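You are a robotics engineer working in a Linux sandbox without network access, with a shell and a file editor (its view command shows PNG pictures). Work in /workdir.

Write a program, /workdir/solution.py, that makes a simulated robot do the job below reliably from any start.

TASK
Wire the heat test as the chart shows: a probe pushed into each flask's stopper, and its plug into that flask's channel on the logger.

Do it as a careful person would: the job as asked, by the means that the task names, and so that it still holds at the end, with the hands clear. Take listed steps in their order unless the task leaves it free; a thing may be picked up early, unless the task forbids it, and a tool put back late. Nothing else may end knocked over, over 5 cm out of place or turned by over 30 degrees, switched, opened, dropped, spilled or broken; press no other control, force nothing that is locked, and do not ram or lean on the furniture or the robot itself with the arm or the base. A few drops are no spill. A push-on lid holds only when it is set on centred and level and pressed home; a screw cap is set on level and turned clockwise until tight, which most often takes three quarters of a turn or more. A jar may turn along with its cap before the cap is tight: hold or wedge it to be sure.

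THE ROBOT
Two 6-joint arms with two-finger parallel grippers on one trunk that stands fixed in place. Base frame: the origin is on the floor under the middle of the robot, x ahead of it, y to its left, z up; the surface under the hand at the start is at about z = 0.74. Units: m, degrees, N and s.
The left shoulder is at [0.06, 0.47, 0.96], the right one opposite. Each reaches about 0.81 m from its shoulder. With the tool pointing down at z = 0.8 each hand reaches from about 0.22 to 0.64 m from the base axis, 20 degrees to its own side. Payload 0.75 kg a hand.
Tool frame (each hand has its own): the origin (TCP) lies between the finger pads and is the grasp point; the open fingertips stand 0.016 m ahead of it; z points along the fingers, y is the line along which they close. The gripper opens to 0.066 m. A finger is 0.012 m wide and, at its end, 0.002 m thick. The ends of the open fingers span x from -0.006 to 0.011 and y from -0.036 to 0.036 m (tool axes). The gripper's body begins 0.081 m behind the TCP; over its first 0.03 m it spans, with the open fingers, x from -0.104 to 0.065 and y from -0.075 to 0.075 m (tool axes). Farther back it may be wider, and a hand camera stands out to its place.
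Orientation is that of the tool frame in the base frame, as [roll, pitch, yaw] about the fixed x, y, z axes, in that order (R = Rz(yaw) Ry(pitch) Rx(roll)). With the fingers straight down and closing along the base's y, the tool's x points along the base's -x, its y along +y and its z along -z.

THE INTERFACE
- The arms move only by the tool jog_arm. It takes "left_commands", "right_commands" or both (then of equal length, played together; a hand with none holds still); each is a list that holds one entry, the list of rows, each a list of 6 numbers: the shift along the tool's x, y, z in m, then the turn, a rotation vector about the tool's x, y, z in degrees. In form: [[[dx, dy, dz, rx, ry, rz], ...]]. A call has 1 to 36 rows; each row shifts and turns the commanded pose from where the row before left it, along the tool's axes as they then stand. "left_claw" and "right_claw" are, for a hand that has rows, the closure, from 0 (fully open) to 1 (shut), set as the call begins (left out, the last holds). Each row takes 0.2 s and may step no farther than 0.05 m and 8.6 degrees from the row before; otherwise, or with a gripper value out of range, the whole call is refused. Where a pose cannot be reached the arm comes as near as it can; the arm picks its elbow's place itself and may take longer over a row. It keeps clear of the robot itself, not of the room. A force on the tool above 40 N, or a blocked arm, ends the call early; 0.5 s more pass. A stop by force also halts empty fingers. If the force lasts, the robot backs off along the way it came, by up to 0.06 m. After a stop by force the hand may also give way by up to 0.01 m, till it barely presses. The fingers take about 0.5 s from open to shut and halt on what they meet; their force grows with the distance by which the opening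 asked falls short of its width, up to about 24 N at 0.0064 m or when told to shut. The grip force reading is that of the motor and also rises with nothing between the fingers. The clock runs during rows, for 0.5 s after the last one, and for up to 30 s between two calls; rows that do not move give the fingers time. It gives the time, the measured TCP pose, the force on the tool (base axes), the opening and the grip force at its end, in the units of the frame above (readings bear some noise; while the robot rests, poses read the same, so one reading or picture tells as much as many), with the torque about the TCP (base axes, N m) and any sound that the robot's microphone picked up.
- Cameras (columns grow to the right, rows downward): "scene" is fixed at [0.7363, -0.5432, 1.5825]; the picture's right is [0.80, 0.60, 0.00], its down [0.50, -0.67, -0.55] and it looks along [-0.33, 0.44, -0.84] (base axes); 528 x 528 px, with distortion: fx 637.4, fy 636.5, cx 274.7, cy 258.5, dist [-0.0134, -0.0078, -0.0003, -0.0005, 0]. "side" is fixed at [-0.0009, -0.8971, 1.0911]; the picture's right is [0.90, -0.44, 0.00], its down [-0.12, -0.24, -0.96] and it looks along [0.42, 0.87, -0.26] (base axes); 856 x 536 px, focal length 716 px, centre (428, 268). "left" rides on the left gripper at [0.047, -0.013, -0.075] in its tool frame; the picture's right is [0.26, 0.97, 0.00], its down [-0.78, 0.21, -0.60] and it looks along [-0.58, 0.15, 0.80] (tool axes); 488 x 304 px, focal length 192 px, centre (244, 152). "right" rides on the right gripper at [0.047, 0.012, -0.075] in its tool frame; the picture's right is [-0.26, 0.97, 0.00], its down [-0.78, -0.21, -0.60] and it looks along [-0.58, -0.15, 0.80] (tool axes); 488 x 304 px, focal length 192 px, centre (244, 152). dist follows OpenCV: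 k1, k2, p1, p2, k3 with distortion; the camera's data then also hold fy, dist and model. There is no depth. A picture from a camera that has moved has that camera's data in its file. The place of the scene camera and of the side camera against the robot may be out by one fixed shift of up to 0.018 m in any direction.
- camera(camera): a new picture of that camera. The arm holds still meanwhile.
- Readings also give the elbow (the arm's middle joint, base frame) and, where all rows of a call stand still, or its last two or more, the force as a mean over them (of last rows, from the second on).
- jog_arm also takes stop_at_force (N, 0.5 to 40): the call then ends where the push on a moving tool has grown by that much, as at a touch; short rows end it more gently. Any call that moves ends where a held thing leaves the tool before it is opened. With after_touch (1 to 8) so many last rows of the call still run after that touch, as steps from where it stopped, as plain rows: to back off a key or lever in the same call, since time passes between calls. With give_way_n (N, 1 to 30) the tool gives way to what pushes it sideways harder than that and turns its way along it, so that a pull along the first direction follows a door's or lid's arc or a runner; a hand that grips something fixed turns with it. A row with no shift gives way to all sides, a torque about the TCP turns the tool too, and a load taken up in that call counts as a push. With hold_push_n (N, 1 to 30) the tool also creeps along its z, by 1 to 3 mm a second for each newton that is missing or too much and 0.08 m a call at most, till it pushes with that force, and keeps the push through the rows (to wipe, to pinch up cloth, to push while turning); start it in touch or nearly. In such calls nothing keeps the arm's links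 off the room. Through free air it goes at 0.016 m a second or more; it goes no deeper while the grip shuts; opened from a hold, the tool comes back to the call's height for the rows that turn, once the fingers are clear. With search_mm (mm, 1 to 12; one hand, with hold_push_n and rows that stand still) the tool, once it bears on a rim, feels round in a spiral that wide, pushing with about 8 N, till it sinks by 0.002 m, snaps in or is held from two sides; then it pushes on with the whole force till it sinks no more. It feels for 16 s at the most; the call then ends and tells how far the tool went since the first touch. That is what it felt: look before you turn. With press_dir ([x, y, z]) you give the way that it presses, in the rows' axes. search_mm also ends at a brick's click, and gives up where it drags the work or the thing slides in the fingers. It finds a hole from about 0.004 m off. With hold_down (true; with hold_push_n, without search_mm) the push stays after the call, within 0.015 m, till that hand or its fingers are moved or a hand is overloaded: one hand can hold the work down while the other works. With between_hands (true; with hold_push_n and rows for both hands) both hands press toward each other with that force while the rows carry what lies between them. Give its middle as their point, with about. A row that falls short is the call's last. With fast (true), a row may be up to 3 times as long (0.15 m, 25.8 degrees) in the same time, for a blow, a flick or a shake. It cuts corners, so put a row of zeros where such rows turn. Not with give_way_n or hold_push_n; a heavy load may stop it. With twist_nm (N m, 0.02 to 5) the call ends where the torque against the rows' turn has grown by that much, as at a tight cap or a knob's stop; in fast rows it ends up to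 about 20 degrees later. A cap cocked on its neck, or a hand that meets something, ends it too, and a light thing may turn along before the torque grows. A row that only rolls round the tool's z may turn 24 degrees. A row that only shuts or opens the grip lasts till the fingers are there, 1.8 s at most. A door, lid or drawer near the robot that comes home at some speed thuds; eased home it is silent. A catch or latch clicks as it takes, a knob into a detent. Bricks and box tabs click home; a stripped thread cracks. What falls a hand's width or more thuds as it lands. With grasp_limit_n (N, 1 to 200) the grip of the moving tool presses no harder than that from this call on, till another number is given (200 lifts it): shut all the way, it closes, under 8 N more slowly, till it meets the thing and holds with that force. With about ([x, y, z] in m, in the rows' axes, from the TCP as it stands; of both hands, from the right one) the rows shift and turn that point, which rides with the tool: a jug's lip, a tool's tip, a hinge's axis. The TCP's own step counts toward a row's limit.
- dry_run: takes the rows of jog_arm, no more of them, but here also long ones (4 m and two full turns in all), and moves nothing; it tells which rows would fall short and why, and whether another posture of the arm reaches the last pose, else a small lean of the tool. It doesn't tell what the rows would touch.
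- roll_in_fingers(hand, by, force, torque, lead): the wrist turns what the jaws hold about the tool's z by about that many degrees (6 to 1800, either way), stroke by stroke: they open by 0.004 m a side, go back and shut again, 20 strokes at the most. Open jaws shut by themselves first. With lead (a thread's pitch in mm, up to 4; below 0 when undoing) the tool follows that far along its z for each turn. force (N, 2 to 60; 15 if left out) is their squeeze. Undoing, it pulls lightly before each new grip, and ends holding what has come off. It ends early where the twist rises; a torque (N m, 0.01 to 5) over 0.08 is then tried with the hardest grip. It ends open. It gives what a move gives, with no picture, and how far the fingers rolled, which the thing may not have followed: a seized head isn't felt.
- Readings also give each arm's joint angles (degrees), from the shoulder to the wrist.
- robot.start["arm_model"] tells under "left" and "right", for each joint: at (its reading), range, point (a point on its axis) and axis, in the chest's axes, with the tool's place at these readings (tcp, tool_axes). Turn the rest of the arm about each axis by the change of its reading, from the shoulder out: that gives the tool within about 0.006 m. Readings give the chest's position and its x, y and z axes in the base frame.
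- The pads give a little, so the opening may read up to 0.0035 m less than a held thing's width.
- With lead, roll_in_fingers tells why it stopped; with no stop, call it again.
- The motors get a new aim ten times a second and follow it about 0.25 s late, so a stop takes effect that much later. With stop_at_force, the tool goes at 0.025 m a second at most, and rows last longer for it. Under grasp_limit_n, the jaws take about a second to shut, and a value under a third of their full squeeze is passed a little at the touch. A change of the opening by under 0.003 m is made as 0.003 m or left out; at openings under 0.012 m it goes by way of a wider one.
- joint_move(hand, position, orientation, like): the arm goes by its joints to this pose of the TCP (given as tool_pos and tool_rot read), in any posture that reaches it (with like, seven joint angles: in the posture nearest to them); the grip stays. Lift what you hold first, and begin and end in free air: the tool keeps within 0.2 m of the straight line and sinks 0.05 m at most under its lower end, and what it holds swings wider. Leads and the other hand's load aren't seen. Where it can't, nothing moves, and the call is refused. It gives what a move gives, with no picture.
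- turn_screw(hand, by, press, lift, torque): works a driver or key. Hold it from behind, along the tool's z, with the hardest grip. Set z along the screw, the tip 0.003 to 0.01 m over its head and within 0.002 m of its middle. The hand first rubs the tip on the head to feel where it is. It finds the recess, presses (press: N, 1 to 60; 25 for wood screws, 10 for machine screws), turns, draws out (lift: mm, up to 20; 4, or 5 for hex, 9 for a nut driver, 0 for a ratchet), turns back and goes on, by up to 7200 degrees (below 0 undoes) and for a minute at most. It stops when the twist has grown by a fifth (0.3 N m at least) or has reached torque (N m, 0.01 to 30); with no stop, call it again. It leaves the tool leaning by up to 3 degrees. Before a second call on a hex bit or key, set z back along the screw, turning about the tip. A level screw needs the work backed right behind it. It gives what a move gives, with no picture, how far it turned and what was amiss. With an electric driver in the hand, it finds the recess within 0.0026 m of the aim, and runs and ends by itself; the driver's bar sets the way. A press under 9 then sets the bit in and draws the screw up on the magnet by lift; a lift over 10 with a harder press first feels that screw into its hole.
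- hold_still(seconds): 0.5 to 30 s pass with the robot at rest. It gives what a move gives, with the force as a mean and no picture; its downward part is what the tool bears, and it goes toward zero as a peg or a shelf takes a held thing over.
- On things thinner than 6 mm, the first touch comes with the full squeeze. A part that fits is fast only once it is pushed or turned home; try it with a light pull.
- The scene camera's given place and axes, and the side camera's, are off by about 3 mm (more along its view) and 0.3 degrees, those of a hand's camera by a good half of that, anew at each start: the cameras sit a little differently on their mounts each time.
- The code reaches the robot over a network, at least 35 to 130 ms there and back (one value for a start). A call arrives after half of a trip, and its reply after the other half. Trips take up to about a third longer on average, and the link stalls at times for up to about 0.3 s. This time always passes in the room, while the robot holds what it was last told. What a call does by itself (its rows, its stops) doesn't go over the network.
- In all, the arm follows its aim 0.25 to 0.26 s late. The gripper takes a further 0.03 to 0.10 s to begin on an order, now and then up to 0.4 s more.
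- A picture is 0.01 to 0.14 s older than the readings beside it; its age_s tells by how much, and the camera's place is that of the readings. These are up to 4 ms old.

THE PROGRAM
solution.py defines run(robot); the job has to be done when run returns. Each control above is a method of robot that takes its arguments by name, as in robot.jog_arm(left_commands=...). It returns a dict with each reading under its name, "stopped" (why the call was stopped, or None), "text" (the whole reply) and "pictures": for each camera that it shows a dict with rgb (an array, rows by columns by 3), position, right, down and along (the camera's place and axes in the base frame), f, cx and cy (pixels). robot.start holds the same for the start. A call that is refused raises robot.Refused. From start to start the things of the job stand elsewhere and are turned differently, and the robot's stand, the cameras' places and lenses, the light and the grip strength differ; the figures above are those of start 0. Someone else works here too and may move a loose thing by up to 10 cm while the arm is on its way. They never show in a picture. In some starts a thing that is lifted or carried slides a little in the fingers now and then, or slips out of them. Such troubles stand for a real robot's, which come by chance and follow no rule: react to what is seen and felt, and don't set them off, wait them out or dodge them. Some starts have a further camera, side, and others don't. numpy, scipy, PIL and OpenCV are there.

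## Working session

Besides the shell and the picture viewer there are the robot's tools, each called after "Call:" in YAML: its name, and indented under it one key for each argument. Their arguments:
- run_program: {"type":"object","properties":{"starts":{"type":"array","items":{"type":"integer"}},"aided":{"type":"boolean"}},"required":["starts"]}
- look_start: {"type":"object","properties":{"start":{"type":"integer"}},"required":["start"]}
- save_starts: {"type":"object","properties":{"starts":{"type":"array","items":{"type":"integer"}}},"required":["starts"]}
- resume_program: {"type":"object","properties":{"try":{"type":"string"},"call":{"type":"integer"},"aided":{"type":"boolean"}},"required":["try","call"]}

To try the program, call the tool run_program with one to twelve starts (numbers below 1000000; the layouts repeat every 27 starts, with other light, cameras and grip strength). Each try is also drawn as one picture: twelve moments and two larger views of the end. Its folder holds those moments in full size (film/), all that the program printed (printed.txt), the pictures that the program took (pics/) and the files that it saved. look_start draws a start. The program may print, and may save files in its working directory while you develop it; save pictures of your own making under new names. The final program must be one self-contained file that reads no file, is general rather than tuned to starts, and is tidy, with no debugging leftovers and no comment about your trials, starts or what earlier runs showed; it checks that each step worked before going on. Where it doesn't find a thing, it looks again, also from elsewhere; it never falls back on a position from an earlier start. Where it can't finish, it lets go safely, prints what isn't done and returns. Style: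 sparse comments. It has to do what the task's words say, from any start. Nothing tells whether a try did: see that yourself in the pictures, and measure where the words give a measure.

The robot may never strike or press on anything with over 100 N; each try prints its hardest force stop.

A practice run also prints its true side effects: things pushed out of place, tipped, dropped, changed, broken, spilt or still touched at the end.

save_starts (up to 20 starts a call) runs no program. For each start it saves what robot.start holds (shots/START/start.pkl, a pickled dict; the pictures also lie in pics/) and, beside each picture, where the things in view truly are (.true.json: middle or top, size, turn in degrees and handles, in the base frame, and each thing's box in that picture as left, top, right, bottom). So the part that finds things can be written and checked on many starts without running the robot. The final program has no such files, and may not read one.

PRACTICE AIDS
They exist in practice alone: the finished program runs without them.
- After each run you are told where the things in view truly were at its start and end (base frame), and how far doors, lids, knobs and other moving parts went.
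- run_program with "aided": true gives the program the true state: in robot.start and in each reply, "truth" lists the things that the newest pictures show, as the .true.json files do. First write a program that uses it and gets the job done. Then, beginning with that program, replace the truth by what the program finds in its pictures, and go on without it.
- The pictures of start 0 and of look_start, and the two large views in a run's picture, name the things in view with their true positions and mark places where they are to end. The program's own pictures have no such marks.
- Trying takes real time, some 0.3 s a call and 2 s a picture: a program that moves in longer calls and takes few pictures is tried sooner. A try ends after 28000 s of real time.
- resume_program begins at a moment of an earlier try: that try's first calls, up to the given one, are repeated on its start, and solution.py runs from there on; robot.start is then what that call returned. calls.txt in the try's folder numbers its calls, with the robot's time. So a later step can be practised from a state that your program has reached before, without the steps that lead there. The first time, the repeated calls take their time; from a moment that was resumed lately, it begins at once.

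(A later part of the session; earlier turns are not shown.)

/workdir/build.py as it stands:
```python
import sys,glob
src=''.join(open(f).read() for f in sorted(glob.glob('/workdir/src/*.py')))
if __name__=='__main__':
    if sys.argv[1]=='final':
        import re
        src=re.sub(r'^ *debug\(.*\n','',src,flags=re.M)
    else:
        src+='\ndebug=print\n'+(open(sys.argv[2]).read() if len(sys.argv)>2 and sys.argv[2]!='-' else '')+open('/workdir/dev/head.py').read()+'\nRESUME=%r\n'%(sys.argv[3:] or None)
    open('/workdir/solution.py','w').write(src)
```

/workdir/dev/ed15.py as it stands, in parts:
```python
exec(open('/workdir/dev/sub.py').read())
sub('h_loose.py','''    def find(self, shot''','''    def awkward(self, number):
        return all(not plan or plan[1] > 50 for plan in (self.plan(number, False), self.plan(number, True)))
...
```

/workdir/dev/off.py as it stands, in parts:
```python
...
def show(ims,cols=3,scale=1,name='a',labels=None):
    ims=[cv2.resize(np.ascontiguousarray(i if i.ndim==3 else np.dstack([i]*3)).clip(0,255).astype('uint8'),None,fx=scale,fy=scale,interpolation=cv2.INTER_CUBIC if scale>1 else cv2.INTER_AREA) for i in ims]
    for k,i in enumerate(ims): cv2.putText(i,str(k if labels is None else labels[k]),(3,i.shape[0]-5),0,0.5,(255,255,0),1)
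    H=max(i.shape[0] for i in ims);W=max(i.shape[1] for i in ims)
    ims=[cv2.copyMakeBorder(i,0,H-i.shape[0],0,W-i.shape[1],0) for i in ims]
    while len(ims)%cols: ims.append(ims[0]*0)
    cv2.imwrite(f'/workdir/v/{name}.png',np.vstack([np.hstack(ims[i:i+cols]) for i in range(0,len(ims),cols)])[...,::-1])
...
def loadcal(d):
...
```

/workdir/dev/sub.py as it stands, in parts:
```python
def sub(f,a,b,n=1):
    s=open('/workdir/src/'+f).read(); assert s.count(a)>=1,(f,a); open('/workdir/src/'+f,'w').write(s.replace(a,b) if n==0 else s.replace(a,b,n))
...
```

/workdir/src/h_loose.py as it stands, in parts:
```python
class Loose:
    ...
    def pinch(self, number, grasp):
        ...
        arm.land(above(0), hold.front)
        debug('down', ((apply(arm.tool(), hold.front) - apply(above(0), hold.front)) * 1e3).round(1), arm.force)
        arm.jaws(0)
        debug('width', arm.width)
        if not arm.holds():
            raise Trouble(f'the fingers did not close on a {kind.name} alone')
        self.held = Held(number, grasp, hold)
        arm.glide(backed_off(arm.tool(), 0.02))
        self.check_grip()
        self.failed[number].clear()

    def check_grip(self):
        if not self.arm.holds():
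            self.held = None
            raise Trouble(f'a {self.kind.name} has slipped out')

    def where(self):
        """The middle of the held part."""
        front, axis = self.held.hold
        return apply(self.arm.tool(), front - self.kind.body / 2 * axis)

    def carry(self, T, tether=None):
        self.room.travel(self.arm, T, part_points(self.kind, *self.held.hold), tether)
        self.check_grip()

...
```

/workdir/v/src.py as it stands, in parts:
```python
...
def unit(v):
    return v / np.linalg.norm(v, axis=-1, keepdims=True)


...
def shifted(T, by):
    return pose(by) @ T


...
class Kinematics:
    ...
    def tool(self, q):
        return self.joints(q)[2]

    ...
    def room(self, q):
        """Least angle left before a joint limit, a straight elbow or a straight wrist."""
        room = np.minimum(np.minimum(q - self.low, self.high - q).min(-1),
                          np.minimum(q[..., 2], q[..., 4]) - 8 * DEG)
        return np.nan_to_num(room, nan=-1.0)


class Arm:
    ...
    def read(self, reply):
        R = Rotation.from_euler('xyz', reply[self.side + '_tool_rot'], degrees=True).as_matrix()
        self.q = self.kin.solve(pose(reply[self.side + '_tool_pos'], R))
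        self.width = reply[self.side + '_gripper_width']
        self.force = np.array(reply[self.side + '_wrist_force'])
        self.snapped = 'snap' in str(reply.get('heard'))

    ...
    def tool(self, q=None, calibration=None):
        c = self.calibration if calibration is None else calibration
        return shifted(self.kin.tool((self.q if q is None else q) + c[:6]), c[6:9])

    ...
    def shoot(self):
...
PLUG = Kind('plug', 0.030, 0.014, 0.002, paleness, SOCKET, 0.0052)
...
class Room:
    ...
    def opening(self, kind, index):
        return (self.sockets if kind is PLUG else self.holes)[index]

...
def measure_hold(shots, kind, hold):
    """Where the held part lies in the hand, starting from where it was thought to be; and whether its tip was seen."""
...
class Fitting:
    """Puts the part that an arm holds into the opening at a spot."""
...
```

```bash
cd /workdir && ls runs | tail -15 && cat dev/lg.sh dev/pv.py dev/off.py dev/e9.py && grep -n "seat\|Trying\|== grasp" runs/035_start74/out.txt
```

```text
033_start62
034_start63
034_start82
034_start84
034_start88
035_start111
035_start59
035_start64
035_start65
035_start69
035_start74
035_start77
035_start83
035_start85
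035_start93
#!/bin/bash
# lg.sh RUN:START from to [grep -v pattern]
d=$(printf "runs/%03d_start%s" ${1%%:*} ${1##*:})
grep -v -E "${4:-push|marks|refind| down \[|width|hold |yaw|spots|tap }" /workdir/$d/out.txt | sed 's/  */ /g; s/\.0\b//g; s/-0\b\([],]\)/0\1/g' | awk -F'[c ]' -v a=$2 -v b=$3 '$2>=a&&$2<=b' | cut -c1-${W:-150}
# pv.py [scale cols] RUN:START/pic ...   (pic numbers as in out.txt)
exec(open('/workdir/dev/off.py').read())
a=sys.argv[1:]; scale,cols=float(a[0]),int(a[1]); ims=[]; R={}; lab=[]
for t in a[2:]:
    if '/' in t: d,t=t.split('/')
    if d not in R: r=Replay(d); R[d]=r,[i for i,l in enumerate(r.log) if l[0]=='camera']
    r,idx=R[d]; ims.append(list(r.reply(idx[int(t)-1])['pictures'].values())[0]['rgb']); lab.append(d+'/'+t)
show(ims,cols,scale,labels=lab)
import sys,glob,pickle,json,time
sys.path.insert(0,'/workdir')
from build import src
exec(compile(src,'/workdir/v/src.py','exec')); open('/workdir/v/src.py','w').write(src)
debug=print
np.set_printoptions(precision=4,suppress=True,linewidth=200)
class End(Exception): pass
class Replay:
    class Refused(Exception): pass
    def __init__(s,d):
        s.dir=glob.glob("/workdir/runs/"+(f"{int(d):03d}_*" if ":" not in str(d) else "%03d_start%s"%(int(d.split(":")[0]),d.split(":")[1])))[0]; s.start,s.log=pickle.load(open(s.dir+'/rec.pkl','rb')); s.i=0; s.npic=0
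    def reply(s,i):
        r=s.log[i][2]
        if isinstance(r,str): raise s.Refused(r)
        r=dict(r); r['pictures']={k:{**p,'rgb':cv2.imdecode(p['rgb'],1)} for k,p in r['pictures'].items()}; return r
    def pics(s): return [(i,k,p) for i,l in enumerate(s.log) if l[0]=='camera' for k,p in s.reply(i)['pictures'].items()]
    def __getattr__(s,name):
        def call(**kw):
            if s.i>=len(s.log) or s.log[s.i][0]!=name: raise End((s.i,name))
            s.i+=1; s.npic+=name=='camera'; s.last=s.reply(s.i-1); return s.last
        return call
def show(ims,cols=3,scale=1,name='a',labels=None):
    ims=[cv2.resize(np.ascontiguousarray(i if i.ndim==3 else np.dstack([i]*3)).clip(0,255).astype('uint8'),None,fx=scale,fy=scale,interpolation=cv2.INTER_CUBIC if scale>1 else cv2.INTER_AREA) for i in ims]
    for k,i in enumerate(ims): cv2.putText(i,str(k if labels is None else labels[k]),(3,i.shape[0]-5),0,0.5,(255,255,0),1)
    H=max(i.shape[0] for i in ims);W=max(i.shape[1] for i in ims)
    ims=[cv2.copyMakeBorder(i,0,H-i.shape[0],0,W-i.shape[1],0) for i in ims]
    while len(ims)%cols: ims.append(ims[0]*0)
    cv2.imwrite(f'/workdir/v/{name}.png',np.vstack([np.hstack(ims[i:i+cols]) for i in range(0,len(ims),cols)])[...,::-1])
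def load(d):
    r=Replay(d); arms=[Arm(r,s) for s in('left','right')]; shots=[]
    for i,(name,kw,rep) in enumerate(r.log):
        if name=='camera' and kw['camera'] in('left','right'):
            a=arms[kw['camera']=='right']; p=r.reply(i)['pictures'][a.side]
            if a.mount is None: a.mount=inverse(a.kin.tool(a.q))@camera_pose(p)
            s=Shot(a,p); s.truth=rep.get('truth'); s.call=i; shots.append(s)
        elif isinstance(rep,dict) and 'left_tool_pos' in rep:
            for a in arms: a.read(rep)
    return r,arms,shots
def grid(x0,x1,y0,y1,z,res):
    Xs,Ys=np.meshgrid(np.arange(x1,x0,-res),np.arange(y1,y0,-res),indexing='ij'); return np.dstack([Xs,Ys,Xs*0+z])
import io,contextlib,os
def loadcal(d):
    r,arms,shots=load(d); f=r.dir+'/cal.pkl'
    if os.path.exists(f):
        for a,c in zip(arms,pickle.load(open(f,'rb'))): a.calibration=c
    else:
        with contextlib.redirect_stdout(io.StringIO()): calibrate(arms,shots[:26])
        pickle.dump([a.calibration for a in arms],open(f,'wb'))
    for s in shots: s.locate()
    return r,arms,shots

class Done(Exception): pass
def peek(self,tag):
    r=self.left.robot.camera(camera='side')
    print(tag,apply(inverse(self.room.logger_frame()),apply(self.right.tool(),0.016*Z)).round(3),self.right.force)
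def wire(self):
    room,arm=self.room,self.right
    frame=room.logger_frame()
    def at(ahead,up): return frame@placed(0.016*Z,np.array([-0.026+ahead,-0.05,up-LOGGER_HEIGHT]),aimed(0,40*DEG))
    arm.jaws(0)
    room.travel(arm,at(-0.02,0.06))
    for a,u in ((-0.012,0.016),(0,0.016),(0.008,0.026),(0.016,0.036),(0.03,0.038),(0.042,0.038),(0.044,0.018),(0.01,0.04)):
        arm.glide(at(a,u),0.006); peek(self,(a,u))
    room.follow_logger(arm)
Job.wire=wire
CAP=200
12:[c62 p29] == grasp plug 4 [ 0.4952 -0.5027] [-0.07 -1.  ] [43.  0.  0.]
27:[c96 p42] == grasp probe 4 [ 0.5104 -0.0299] [0.46 0.89] [ 0. 28.  0.]
71:[c171 p49] seat True 1.3
74:[c184 p51] == grasp probe 4 [0.4167 0.257 ] [0.23 0.97] [43.  0.  0.]
110:[c251 p59] seat True 0.5
115:[c259 p63] == grasp plug 3 [ 0.4896 -0.297 ] [-0.01 -1.  ] [40.  0.  0.]
128:[c275 p68] == grasp probe 3 [0.5174 0.3189] [0.08 1.  ] [43. 15. -6.]
161:[c337 p75] seat True 1.5
192:[c398 p81] seat True 0.0
197:[c404 p84] == grasp plug 2 [ 0.4104 -0.3437] [ 0.04 -1.  ] [43.  0.  0.]
210:[c421 p89] == grasp probe 2 [0.3862 0.2734] [-0.04  1.  ] [43.  0.  0.]
247:[c494 p96] seat True 1.3
277:[c547 p102] seat True 0.5
282:[c553 p105] == grasp plug 1 [ 0.3643 -0.4442] [-0.03 -1.  ] [43.  0.  0.]
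295:[c572 p111] == grasp probe 1 [0.368 0.147] [0.01 1.  ] [43.  0.  0.]
332:[c651 p118] seat True 1.0
336:[c654 p119] Trying again with the probe for socket 4: the opening for a probe is out of reach.
340:[c665 p120] == grasp probe 1 [0.3593 0.2007] [0. 1.] [43.  0.  0.]
370:[c721 p128] seat True 0.3
375:[c727 p131] == grasp plug 0 [ 0.3124 -0.3499] [-0.02 -1.  ] [43.  0.  0.]
387:[c741 p135] == grasp probe 0 [0.3124 0.2908] [-0.  1.] [43.  0.  0.]
423:[c813 p142] seat True 0.8
458:[c873 p148] seat True 4.0
464:[c891 p149] seat True 4.0
472:[c911 p150] seat True 3.5
```

```bash
cd /workdir && dev/lg.sh 35:74 813 930 'push|marks' ; python3 dev/pv.py 1 3 35:74/129 130 131 143 144 145 146 147 148
```

```text
[c813 p142] seat True 0.8
[c816 p143] pin -0.5 0 2.27
[c816 p143] hold [ 0.5 -0.1 -0.3] [ 1. -0.] 0.2 0 True
[c816 p143] yaw 0 slack [32.] gap [0.0135]
[c824 p146] pin 0 0 2.7
[c824 p146] hold [ 0.2 -0.1 -0.6] [0.4 0.3] 0.6 0.3 True
[c824 p146] tip moved 0.4 True True
[c824 p146] spots [[-0.6, 0.7], [-0.4, 0.5], [-0.4, 0.8]]
[c834 p146] tap [ 0.8 0.1 -0.1] [0.1 0.8 5.6]
[c837 p147] mouth [ 0.4 0.3 -0.1] shift 0
[c846 p147] tap [-0. -0.6 -7.8] [ 1.2 -1.9 2.6]
[c846 p147] aim [-1.8 0.7 0. ] at [-1.8 0.2 -7.8]
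[c873 p148] seat True 4
[c891 p149] seat True 4
[c911 p150] seat True 3.5
[c913 p150] All leads are wired as the chart shows.
```

View /workdir/v/a.png

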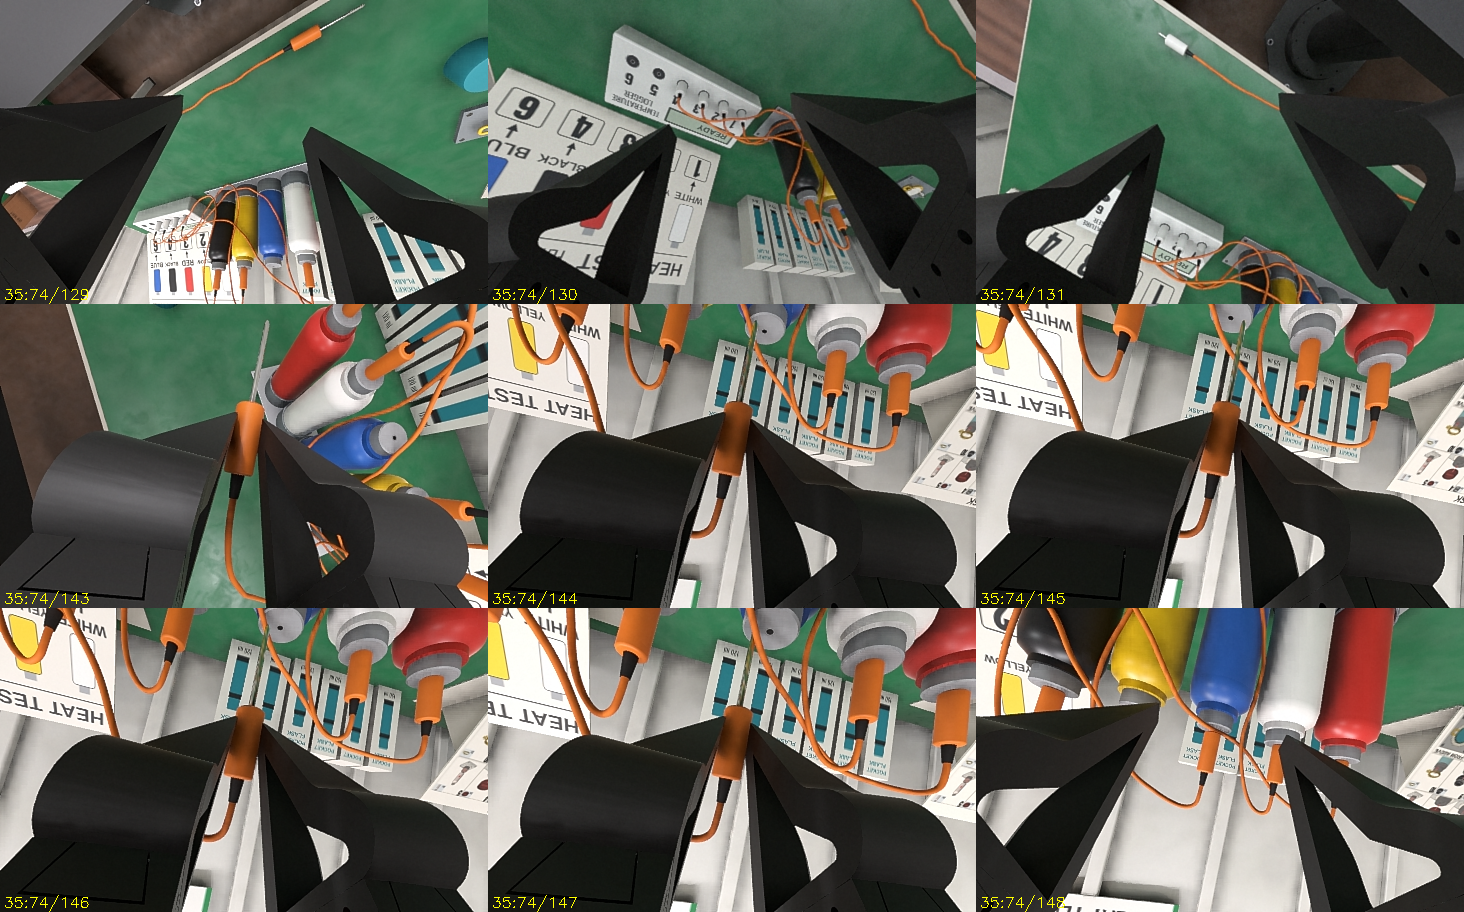

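```bash
cd /workdir && cat dev/pc.py; cat > dev/t50.py <<'E'
exec(open('/workdir/dev/off.py').read())
r,arms,shots=loadcal('35:74')
hole=None
print(open(r.dir+'/out.txt').read()[:1500])
ims=[]
for k,(x0,y0) in ((143,(310,90)),(146,(210,0)),(147,(210,0)),(148,(160,40)),(129,(170,170)),(141,(200,100))):
    s=shots[k-1]; ims.append(s.rgb[y0:y0+130,x0:x0+150])
show(ims,3,3.3)
E
python3 dev/t50.py
```

```text
# pc.py scale cols x0 y0 x1 y1 RUN:START/pic ...   crops
exec(open('/workdir/dev/off.py').read())
a=sys.argv[1:]; scale,cols=float(a[0]),int(a[1]); x0,y0,x1,y1=map(int,a[2:6]); ims=[]; R={}; lab=[]
for t in a[6:]:
    if '/' in t: d,t=t.split('/')
    if d not in R: r=Replay(d); R[d]=r,[i for i,l in enumerate(r.log) if l[0]=='camera']
    r,idx=R[d]; ims.append(list(r.reply(idx[int(t)-1])['pictures'].values())[0]['rgb'][y0:y1,x0:x1]); lab.append(d+'/'+t)
show(ims,cols,scale,labels=lab)
[c56 p26] calibration 5046 2223 0.17749703518506263 
[c56 p26]  [[ 0.3207 -0.0155 -0.1528 -2.4153 -2.0795 -3.0573 -0.031   0.0911  0.1807 -1.1486 -1.1923  1.6233  0.0993 -0.0451 -0.0225]
 [-0.9854 -0.2303  0.0149  1.2367  0.2317 -0.2395  0.031  -0.0911 -0.1807  0.2861  0.3733 -2.1559 -0.0254  0.0112  0.0001]]
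[c56 p26] socket row 0.504481
[c56 p26] holes [0.162, 0.156, 0.156, 0.151, 0.147, 0.049, 0.035, 0.03]
[c56 p26] chart [0.95 0.94 0.93 0.94 0.98] 0.25 0.34
[c56 p26] table 0.7416637997058175 wiring [[0, 1, 2, 3, 5], [3, 1, 4, 0, 2]] [[[0.311, 0.296], [0.366, 0.175], [0.383, 0.299], [0.512, 0.242], [0.535, 0.119]], [[0.312, -0.349], [0.363, -0.445], [0.41, -0.346], [0.486, -0.402], [0.496, -0.5]]]
[c58 p27] scan probe 1 looks; {0: [-0.0, 0.0], 1: [0.0, 0.0], 2: [0.0, 0.0], 3: [0.0, -1.0], 4: [1.0, 0.0]} 5
[c60 p28] logger 0.88 [0. 0.] 0
[c62 p29] scan plug 1 looks; {0: [0.0, 1.0], 1: [-0.0, -2.0], 2: [-0.0, 2.0], 3: [-0.0, -1.0], 4: [-0.0, -2.0]} 5
[c62 p29] plans 4 6
[c62 p29] == grasp plug 4 [ 0.4952 -0.5027] [-0.07 -1.  ] [43.  0.  0.]
[c65 p30] refind (array([0.7, 2.8, 0. ]), np.float64(-0.1), np.float64(2.2))
[c67 p31] refind (array([-0.2, -0.2,  0. ]), np.float64(-0.2), np.float64(2.5))
[c69 p31] down [ 0.6 -0.4 -0.2] [-5.3 -1.1  2.7]
[c70 p31] width 0.0126
[c74 p32] scan probe 1 looks; {0: [-0.0, -0.0], 1: [-0.0, -0.0], 2: [-0.0, 0.0], 3: [-0.0, 0.0], 4: [-0.0, -26.0]} 5
[c74 p32] partner {4: 4}
[c76 p33] pin 0.0 0.0 2.96
[c76 p33] marks [[-30.5, -0.25], [1.5, -0.25
```

View /workdir/v/a.png

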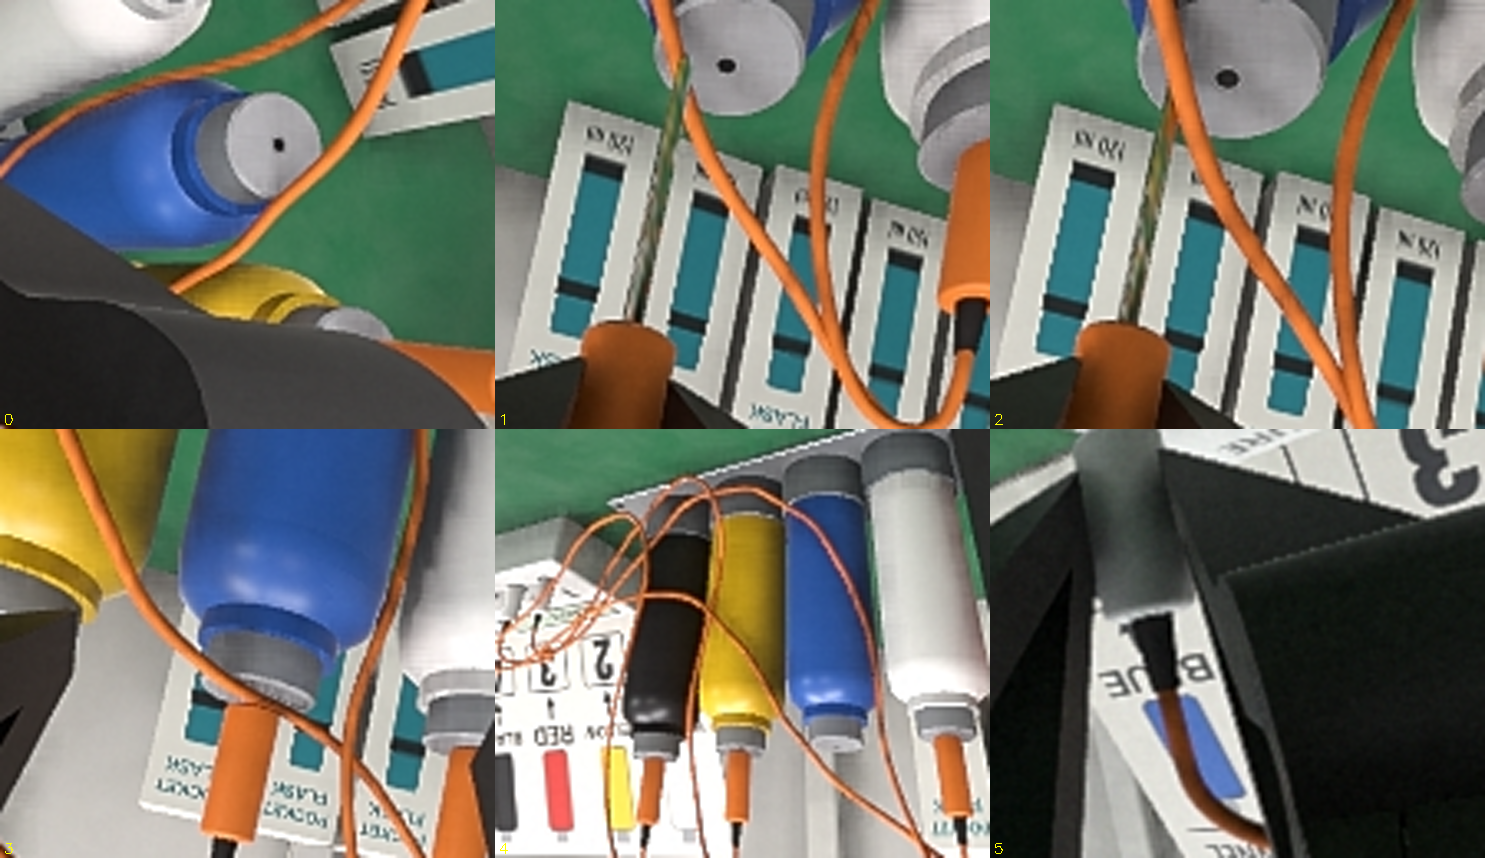

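```bash
cd /workdir && cp -r src dev/src_ctx10a && cat > dev/ed16.py <<'E'
exec(open('/workdir/dev/sub.py').read())
sub('h_loose.py','''        self.check_grip()
        seen = measure_hold([self.arm.shoot()], self.kind, self.held.hold)
        return Fitting(self.room, self.arm, self.kind, self.room.opening(self.kind, index), *seen)
''','''        for inward in (0, 0.06, 0.06):
            if inward:
                self.carry(shifted(self.arm.tool(), -inward * unit(self.arm.sign * Y + (self.where()[0] - 0.33) / 0.1 * X)))
            self.check_grip()
            hold, tip_seen = measure_hold([self.arm.shoot()], self.kind, self.held.hold)
            if tip_seen or self.kind is PLUG:
                break
        return Fitting(self.room, self.arm, self.kind, self.room.opening(self.kind, index), hold, tip_seen)
''')
E
python3 dev/ed16.py && python3 build.py dev && grep -h "hold \[" runs/035_*/out.txt | awk '{print $NF}' | sort | uniq -c; grep -h "push" runs/035_start74/out.txt | sed -n 1,200p | awk -F'[c ]' '$2>=846 && $2<=873' | cut -c1-120
```

```text
     25 False
    199 True
[c847 p147]   push [ -1.1   0.4 -14.4] [-0.1 -0.3  1.5] 0 [ 0.2  0.4 -0.2] False
[c848 p147]   push [ -0.2  -0.6 -17.8] [ 2.1 -1.5  2.7] 0 [-0.2 -0.1 -0.4] False
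[c849 p147]   push [  0.2  -0.7 -19.9] [0.1 0.7 1.6] 1 [-0.2 -0.2 -0.4] False
[c850 p147]   push [  0.2  -0.8 -20. ] [-5.2  5.7 -0.5] 3 [-0.2 -0.2 -0. ] False
[c851 p147]   push [ -0.3  -0.5 -21.2] [-3.1  1.9  0.7] 5 [-0.3  0.1  0. ] False
[c852 p147]   push [ -1.   -0.1 -26.1] [-0.3  1.1  3.6] 2 [-0.   0.5  0. ] False
[c853 p147]   push [  0.4  -0.8 -28.3] [ 1.9 -2.5  5.9] 2 [ 0.  -0.1 -0.4] False
[c854 p147]   push [  0.5  -0.7 -30.2] [ 1.  -0.5  4.7] 3 [-0.  -0.1 -0.3] False
[c855 p147]   push [ -0.4   0.2 -32.6] [-0.9  0.4  2.1] 3 [0.1 0.1 0.1] False
[c856 p147]   push [  0.5  -0.7 -33.6] [ 0.8 -0.4  5.3] 5 [ 0.  -0.2 -0. ] False
[c857 p147]   push [ -0.4  -0.3 -37.1] [0.1 0.9 4. ] 4 [-0.1  0.3 -0.1] False
[c858 p147]   push [  0.2  -0.5 -40.7] [ 1.3 -1.5  5.5] 3 [-0.2 -0.1  0.1] False
[c859 p147]   push [  0.2  -0.7 -43.5] [0.3 0.1 4.2] 2 [-0.   0.  -0.2] False
[c860 p147]   push [  0.7  -1.  -44.5] [ 0.3 -1.1  6. ] 4 [ 0.1 -0.2 -0.4] False
[c861 p147]   push [  0.5  -0.9 -45.9] [-4.2  4.9  2.1] 5 [-0.  -0.  -0.1] False
[c862 p147]   push [  1.1  -1.1 -46.8] [-1.   0.9  8.2] 7 [ 0.2 -0.3 -0.2] False
[c863 p147]   push [  1.2  -0.8 -47.8] [-0.7  0.  10.4] 9 [ 0.1 -0.1 -0.3] False
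[c864 p147]   push [  1.5  -0.7 -47.7] [-2.2  0.5 11.9] 12 [ 0.1 -0.2 -0.2] False
[c865 p147]   push [  1.3  -0.5 -47.7] [-1.5  1.9 14. ] 15 [-0.  -0.  -0.1] False
[c866 p147]   push [  1.1  -0.5 -48. ] [ 3.2  0.1 15.1] 18 [0.  0.  0.1] True
[c867 p147]   push [  0.5   0.5 -47.9] [ 4.9 -5.5 14.3] 21 [ 0.1 -0.2 -0.3] False
```

Call:
run_program:
  starts: [81,87,89,94,95,97,98]

```text
start 81: the program ran to its end; ended at 1149 s after 1013 calls; force stops 0; side effects: none; picture: runs/036_start81/film.png
truly, at the start (base frame, m): probe lead middle [0.274, -0.087, 0.743]; temperature probe middle [0.261, 0.257, 0.747], turned 2.0 degrees; logger plug middle [0.281, -0.41, 0.747], turned -178.0 degrees; probe lead middle [0.319, -0.058, 0.743]; temperature probe middle [0.317, 0.274, 0.747], turned 0.0 degrees; logger plug middle [0.317, -0.369, 0.747], turned 180.0 degrees; probe lead middle [0.358, -0.058, 0.743]; temperature probe middle [0.357, 0.286, 0.747], turned 0.0 degrees; logger plug middle [0.357, -0.381, 0.747], turned 180.0 degrees; probe lead middle [0.399, -0.058, 0.743]; temperature probe middle [0.397, 0.274, 0.747], turned 0.0 degrees; logger plug middle [0.397, -0.369, 0.747], turned 180.0 degrees; probe lead middle [0.431, -0.156, 0.743]; temperature probe middle [0.46, 0.187, 0.747], turned -5.0 degrees; logger plug middle [0.396, -0.477, 0.747], turned 174.0 degrees; test flask middle [0.545, 0.052, 0.839], turned -90.0 degrees
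truly, at the end (base frame, m): probe lead middle [0.508, -0.065, 0.87]; temperature probe middle [0.545, 0.118, 0.931], turned 22.0 degrees; logger plug middle [0.502, -0.29, 0.804], turned 155.0 degrees; probe lead middle [0.511, -0.059, 0.859]; temperature probe middle [0.545, -0.014, 0.932], turned 1.0 degrees; logger plug middle [0.506, -0.214, 0.804], turned 160.0 degrees; probe lead middle [0.517, 0.056, 0.874]; temperature probe middle [0.545, 0.25, 0.931], turned 25.0 degrees; logger plug middle [0.508, -0.176, 0.804], turned 164.0 degrees; probe lead middle [0.527, 0.019, 0.858]; temperature probe middle [0.545, 0.052, 0.931], turned 23.0 degrees; logger plug middle [0.51, -0.138, 0.804], turned 160.0 degrees; probe lead middle [0.534, 0.078, 0.84]; temperature probe middle [0.545, 0.184, 0.931], turned -4.0 degrees; logger plug middle [0.512, -0.1, 0.804], turned 161.0 degrees; flask cup middle [0.39, 0.485, 0.76], turned -90.0 degrees
[c1013 p138] All leads are wired as the chart shows.

start 87: the program ran to its end; ended at 1042 s after 882 calls; force stops 0; side effects: none; picture: runs/036_start87/film.png
truly, at the start (base frame, m): probe lead middle [0.271, 0.053, 0.743]; temperature probe middle [0.272, 0.397, 0.747], turned -1.0 degrees; logger plug middle [0.265, -0.27, 0.747], turned 179.0 degrees; probe lead middle [0.307, 0.104, 0.743]; temperature probe middle [0.31, 0.436, 0.747], turned -1.0 degrees; logger plug middle [0.302, -0.207, 0.747], turned 179.0 degrees; probe lead middle [0.358, 0.092, 0.743]; temperature probe middle [0.357, 0.436, 0.747], turned 0.0 degrees; logger plug middle [0.357, -0.231, 0.747], turned 180.0 degrees; probe lead middle [0.399, 0.092, 0.743]; temperature probe middle [0.397, 0.424, 0.747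], turned 0.0 degrees; logger plug middle [0.397, -0.219, 0.747], turned 180.0 degrees; probe lead middle [0.436, -0.008, 0.743]; temperature probe middle [0.471, 0.334, 0.747], turned -6.0 degrees; logger plug middle [0.397, -0.329, 0.747], turned 174.0 degrees; test flask middle [0.545, 0.268, 0.839], turned -90.0 degrees
truly, at the end (base frame, m): probe lead middle [0.511, 0.074, 0.878]; temperature probe middle [0.545, 0.268, 0.931], turned 24.0 degrees; logger plug middle [0.51, -0.152, 0.804], turned 152.0 degrees; probe lead middle [0.521, 0.091, 0.869]; temperature probe middle [0.545, 0.136, 0.931], turned 21.0 degrees; logger plug middle [0.506, -0.076, 0.804], turned 163.0 degrees; probe lead middle [0.523, 0.199, 0.898]; temperature probe middle [0.545, 0.4, 0.931], turned 41.0 degrees; logger plug middle [0.504, -0.038, 0.804], turned 171.0 degrees; probe lead middle [0.544, 0.16, 0.864]; temperature probe middle [0.545, 0.202, 0.931], turned 19.0 degrees; logger plug middle [0.502, 0.0, 0.804], turned 177.0 degrees; probe lead middle [0.531, 0.222, 0.841]; temperature probe middle [0.546, 0.333, 0.931], turned -6.0 degrees; logger plug middle [0.5, 0.038, 0.804], turned -177.0 degrees; test flask middle [0.545, 0.4, 0.839], turned -90.0 degrees
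[c882 p138] All leads are wired as the chart shows.

start 89: the program ran to its end; ended at 933 s after 802 calls; force stops 0; side effects: none; picture: runs/036_start89/film.png
truly, at the start (base frame, m): probe lead middle [0.27, -0.042, 0.743]; temperature probe middle [0.278, 0.302, 0.747], turned -2.0 degrees; logger plug middle [0.257, -0.365, 0.747], turned 178.0 degrees; probe lead middle [0.325, -0.144, 0.743]; temperature probe middle [0.32, 0.188, 0.747], turned 1.0 degrees; logger plug middle [0.328, -0.455, 0.747], turned -179.0 degrees; probe lead middle [0.35, -0.041, 0.743]; temperature probe middle [0.338, 0.303, 0.747], turned 2.0 degrees; logger plug middle [0.359, -0.364, 0.747], turned -178.0 degrees; probe lead middle [0.399, -0.058, 0.743]; temperature probe middle [0.397, 0.274, 0.747], turned 0.0 degrees; logger plug middle [0.397, -0.369, 0.747], turned 180.0 degrees; probe lead middle [0.46, -0.019, 0.743]; temperature probe middle [0.472, 0.325, 0.747], turned -3.0 degrees; logger plug middle [0.442, -0.341, 0.747], turned 177.0 degrees; test flask middle [0.545, 0.052, 0.839], turned -90.0 degrees
truly, at the end (base frame, m): probe lead middle [0.526, -0.093, 0.888]; temperature probe middle [0.545, 0.118, 0.931], turned 21.0 degrees; logger plug middle [0.527, -0.327, 0.804], turned 138.0 degrees; probe lead middle [0.527, -0.088, 0.858]; temperature probe middle [0.545, -0.015, 0.931], turned -2.0 degrees; logger plug middle [0.53, -0.251, 0.804], turned -141.0 degrees; probe lead middle [0.523, 0.032, 0.882]; temperature probe middle [0.545, 0.25, 0.931], turned 19.0 degrees; logger plug middle [0.531, -0.213, 0.804], turned 159.0 degrees; probe lead middle [0.527, -0.021, 0.85]; temperature probe middle [0.545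, 0.052, 0.931], turned 13.0 degrees; logger plug middle [0.532, -0.175, 0.804], turned 159.0 degrees; probe lead middle [0.531, 0.061, 0.845]; temperature probe middle [0.545, 0.184, 0.931], turned 39.0 degrees; logger plug middle [0.533, -0.137, 0.804], turned 160.0 degrees; flask cup middle [0.39, 0.485, 0.76], turned -90.0 degrees
[c802 p135] All leads are wired as the chart shows.

start 94: the program ran to its end; ended at 988 s after 841 calls; force stops 0; side effects: none; picture: runs/036_start94/film.png
truly, at the start (base frame, m): probe lead middle [0.266, 0.046, 0.743]; temperature probe middle [0.253, 0.39, 0.747], turned 2.0 degrees; logger plug middle [0.273, -0.277, 0.747], turned -178.0 degrees; probe lead middle [0.309, 0.042, 0.743]; temperature probe middle [0.306, 0.374, 0.747], turned 0.0 degrees; logger plug middle [0.309, -0.269, 0.747], turned -180.0 degrees; probe lead middle [0.356, -0.013, 0.743]; temperature probe middle [0.348, 0.33, 0.747], turned 1.0 degrees; logger plug middle [0.361, -0.336, 0.747], turned -179.0 degrees; probe lead middle [0.39, 0.055, 0.743]; temperature probe middle [0.391, 0.387, 0.747], turned -1.0 degrees; logger plug middle [0.385, -0.256, 0.747], turned 179.0 degrees; probe lead middle [0.474, -0.003, 0.743]; temperature probe middle [0.462, 0.34, 0.747], turned 1.0 degrees; logger plug middle [0.478, -0.326, 0.747], turned -179.0 degrees; test flask middle [0.545, 0.152, 0.839], turned -90.0 degrees
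truly, at the end (base frame, m): probe lead middle [0.523, 0.013, 0.878]; temperature probe middle [0.546, 0.218, 0.931], turned 21.0 degrees; logger plug middle [0.523, -0.22, 0.804], turned 153.0 degrees; probe lead middle [0.525, 0.014, 0.861]; temperature probe middle [0.546, 0.086, 0.931], turned 21.0 degrees; logger plug middle [0.524, -0.144, 0.804], turned 164.0 degrees; probe lead middle [0.526, 0.138, 0.884]; temperature probe middle [0.545, 0.35, 0.931], turned 37.0 degrees; logger plug middle [0.525, -0.106, 0.804], turned 163.0 degrees; probe lead middle [0.534, 0.103, 0.858]; temperature probe middle [0.545, 0.152, 0.931], turned 21.0 degrees; logger plug middle [0.525, -0.068, 0.804], turned 170.0 degrees; probe lead middle [0.53, 0.164, 0.84]; temperature probe middle [0.545, 0.284, 0.931], turned 14.0 degrees; logger plug middle [0.526, -0.03, 0.804], turned 179.0 degrees; test flask middle [0.545, 0.35, 0.839], turned -90.0 degrees
[c56 p26] Looking again: 5 entries were seen on the chart, and 6 flasks.
[c841 p164] All leads are wired as the chart shows.

start 95: the program ran to its end; ended at 1055 s after 842 calls; force stops 0; side effects: none; picture: runs/036_start95/film.png
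truly, at the start (base frame, m): probe lead middle [0.227, 0.03, 0.743]; temperature probe middle [0.222, 0.374, 0.747], turned 0.0 degrees; logger plug middle [0.227, -0.293, 0.747], turned -180.0 degrees; probe lead middle [0.264, -0.116, 0.743]; temperature probe middle [0.28, 0.216, 0.747], turned -3.0 degrees; logger plug middle [0.247, -0.426, 0.747], turned 177.0 degrees; probe lead middle [0.294, -0.004, 0.743]; temperature probe middle [0.284, 0.34, 0.747], turned 1.0 degrees; logger plug middle [0.301, -0.327, 0.747], turned -179.0 degrees; probe lead middle [0.406, -0.019, 0.743]; temperature probe middle [0.339, 0.306, 0.747], turned 11.0 degrees; logger plug middle [0.464, -0.325, 0.747], turned -169.0 degrees; probe lead middle [0.417, 0.039, 0.743]; temperature probe middle [0.425, 0.382, 0.747], turned -2.0 degrees; logger plug middle [0.401, -0.284, 0.747], turned 178.0 degrees; test flask middle [0.495, 0.102, 0.839], turned -90.0 degrees
truly, at the end (base frame, m): probe lead middle [0.471, -0.024, 0.872]; temperature probe middle [0.495, 0.168, 0.931], turned 23.0 degrees; logger plug middle [0.489, -0.248, 0.804], turned -173.0 degrees; probe lead middle [0.473, -0.017, 0.861]; temperature probe middle [0.495, 0.036, 0.931], turned 12.0 degrees; logger plug middle [0.489, -0.172, 0.804], turned 163.0 degrees; probe lead middle [0.474, 0.1, 0.882]; temperature probe middle [0.495, 0.3, 0.931], turned 26.0 degrees; logger plug middle [0.488, -0.134, 0.804], turned 164.0 degrees; probe lead middle [0.477, 0.118, 0.84]; temperature probe middle [0.495, 0.234, 0.931], turned 22.0 degrees; logger plug middle [0.488, -0.058, 0.804], turned 160.0 degrees; probe lead middle [0.469, 0.058, 0.847]; temperature probe middle [0.495, 0.101, 0.931], turned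 22.0 degrees; logger plug middle [0.488, -0.096, 0.804], turned 164.0 degrees; flask cup middle [0.34, 0.535, 0.76], turned -90.0 degrees
[c842 p144] All leads are wired as the chart shows.

start 97: the program ran to its end; ended at 1825 s after 1377 calls; force stops 0; side effects: none; picture: runs/036_start97/film.png
truly, at the start (base frame, m): probe lead middle [0.261, 0.021, 0.743]; temperature probe middle [0.262, 0.365, 0.747], turned -1.0 degrees; logger plug middle [0.255, -0.302, 0.747], turned 179.0 degrees; probe lead middle [0.315, 0.069, 0.743]; temperature probe middle [0.309, 0.401, 0.747], turned 1.0 degrees; logger plug middle [0.318, -0.242, 0.747], turned -179.0 degrees; probe lead middle [0.358, 0.092, 0.743]; temperature probe middle [0.357, 0.436, 0.747], turned 0.0 degrees; logger plug middle [0.357, -0.231, 0.747], turned 180.0 degrees; probe lead middle [0.401, 0.075, 0.743]; temperature probe middle [0.395, 0.407, 0.747], turned 1.0 degrees; logger plug middle [0.402, -0.236, 0.747], turned -179.0 degrees; probe lead middle [0.46, -0.015, 0.743]; temperature probe middle [0.467, 0.329, 0.747], turned -2.0 degrees; logger plug middle [0.446, -0.338, 0.747], turned 178.0 degrees; test flask middle [0.545, 0.202, 0.839], turned -90.0 degrees
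truly, at the end (base frame, m): probe lead middle [0.563, 0.054, 0.901]; temperature probe middle [0.545, 0.268, 0.931], turned 125.0 degrees; logger plug middle [0.514, -0.155, 0.804], turned 117.0 degrees; probe lead middle [0.533, 0.089, 0.863]; temperature probe middle [0.545, 0.136, 0.931], turned 23.0 degrees; logger plug middle [0.507, -0.079, 0.804], turned 171.0 degrees; probe lead middle [0.524, 0.198, 0.869]; temperature probe middle [0.545, 0.4, 0.931], turned 39.0 degrees; logger plug middle [0.503, -0.041, 0.804], turned 179.0 degrees; probe lead middle [0.533, 0.157, 0.843]; temperature probe middle [0.545, 0.202, 0.931], turned 21.0 degrees; logger plug middle [0.499, -0.004, 0.804], turned -176.0 degrees; probe lead middle [0.484, 0.211, 0.777]; temperature probe middle [0.617, 0.403, 0.748], turned -152.0 degrees; logger plug middle [0.495, 0.034, 0.804], turned -92.0 degrees; test flask middle [0.545, 0.4, 0.839], turned -90.0 degrees
[c98 p36] Trying again with the plug for socket 1: a probe has slipped out.
[c266 p56] Trying again with the probe for socket 1: the left arm was stopped (stopped in row 1 (left hand): the held thing left t
[c266 p56] Going on although a probe has slipped out.
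[c279 p61] Trying again with the probe for socket 1: a probe lies where it cannot be gripped.
[c283 p63] Trying again with the probe for socket 1: a probe lies where it cannot be gripped.
[c287 p65] Trying again with the probe for socket 1: a probe lies where it cannot be gripped.
[c291 p67] Trying again with the probe for socket 1: a probe lies where it cannot be gripped.
[c295 p69] Trying again with the probe for socket 1: a probe li

start 98: the program ran to its end; ended at 1006 s after 816 calls; force stops 0; side effects: none; picture: runs/036_start98/film.png
truly, at the start (base frame, m): probe lead middle [0.278, -0.073, 0.743]; temperature probe middle [0.264, 0.271, 0.747], turned 2.0 degrees; logger plug middle [0.285, -0.395, 0.747], turned -178.0 degrees; probe lead middle [0.319, -0.008, 0.743]; temperature probe middle [0.317, 0.324, 0.747], turned 0.0 degrees; logger plug middle [0.317, -0.319, 0.747], turned 180.0 degrees; probe lead middle [0.364, -0.075, 0.743]; temperature probe middle [0.353, 0.269, 0.747], turned 2.0 degrees; logger plug middle [0.371, -0.398, 0.747], turned -179.0 degrees; probe lead middle [0.399, -0.008, 0.743]; temperature probe middle [0.397, 0.324, 0.747], turned 0.0 degrees; logger plug middle [0.397, -0.319, 0.747], turned 180.0 degrees; probe lead middle [0.446, -0.081, 0.743]; temperature probe middle [0.476, 0.262, 0.747], turned -6.0 degrees; logger plug middle [0.411, -0.402, 0.747], turned 174.0 degrees; temperature logger middle [0.54, -0.15, 0.765], turned -89.0 degrees
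truly, at the end (base frame, m): probe lead middle [0.514, -0.022, 0.875]; temperature probe middle [0.545, 0.167, 0.931], turned 12.0 degrees; logger plug middle [0.508, -0.245, 0.804], turned 153.0 degrees; probe lead middle [0.516, 0.01, 0.864]; temperature probe middle [0.545, 0.036, 0.931], turned 112.0 degrees; logger plug middle [0.507, -0.169, 0.804], turned 157.0 degrees; probe lead middle [0.522, 0.101, 0.896]; temperature probe middle [0.545, 0.3, 0.931], turned 28.0 degrees; logger plug middle [0.506, -0.131, 0.804], turned 163.0 degrees; probe lead middle [0.529, 0.065, 0.863]; temperature probe middle [0.545, 0.102, 0.931], turned 18.0 degrees; logger plug middle [0.506, -0.093, 0.804], turned 162.0 degrees; probe lead middle [0.531, 0.124, 0.841]; temperature probe middle [0.545, 0.234, 0.931], turned -17.0 degrees; logger plug middle [0.506, -0.055, 0.804], turned 165.0 degrees; flask cup middle [0.39, 0.535, 0.76], turned -90.0 degrees
[c606 p124] Trying again with the probe for socket 4: a probe did not find its opening.
[c816 p153] All leads are wired as the chart shows.
```

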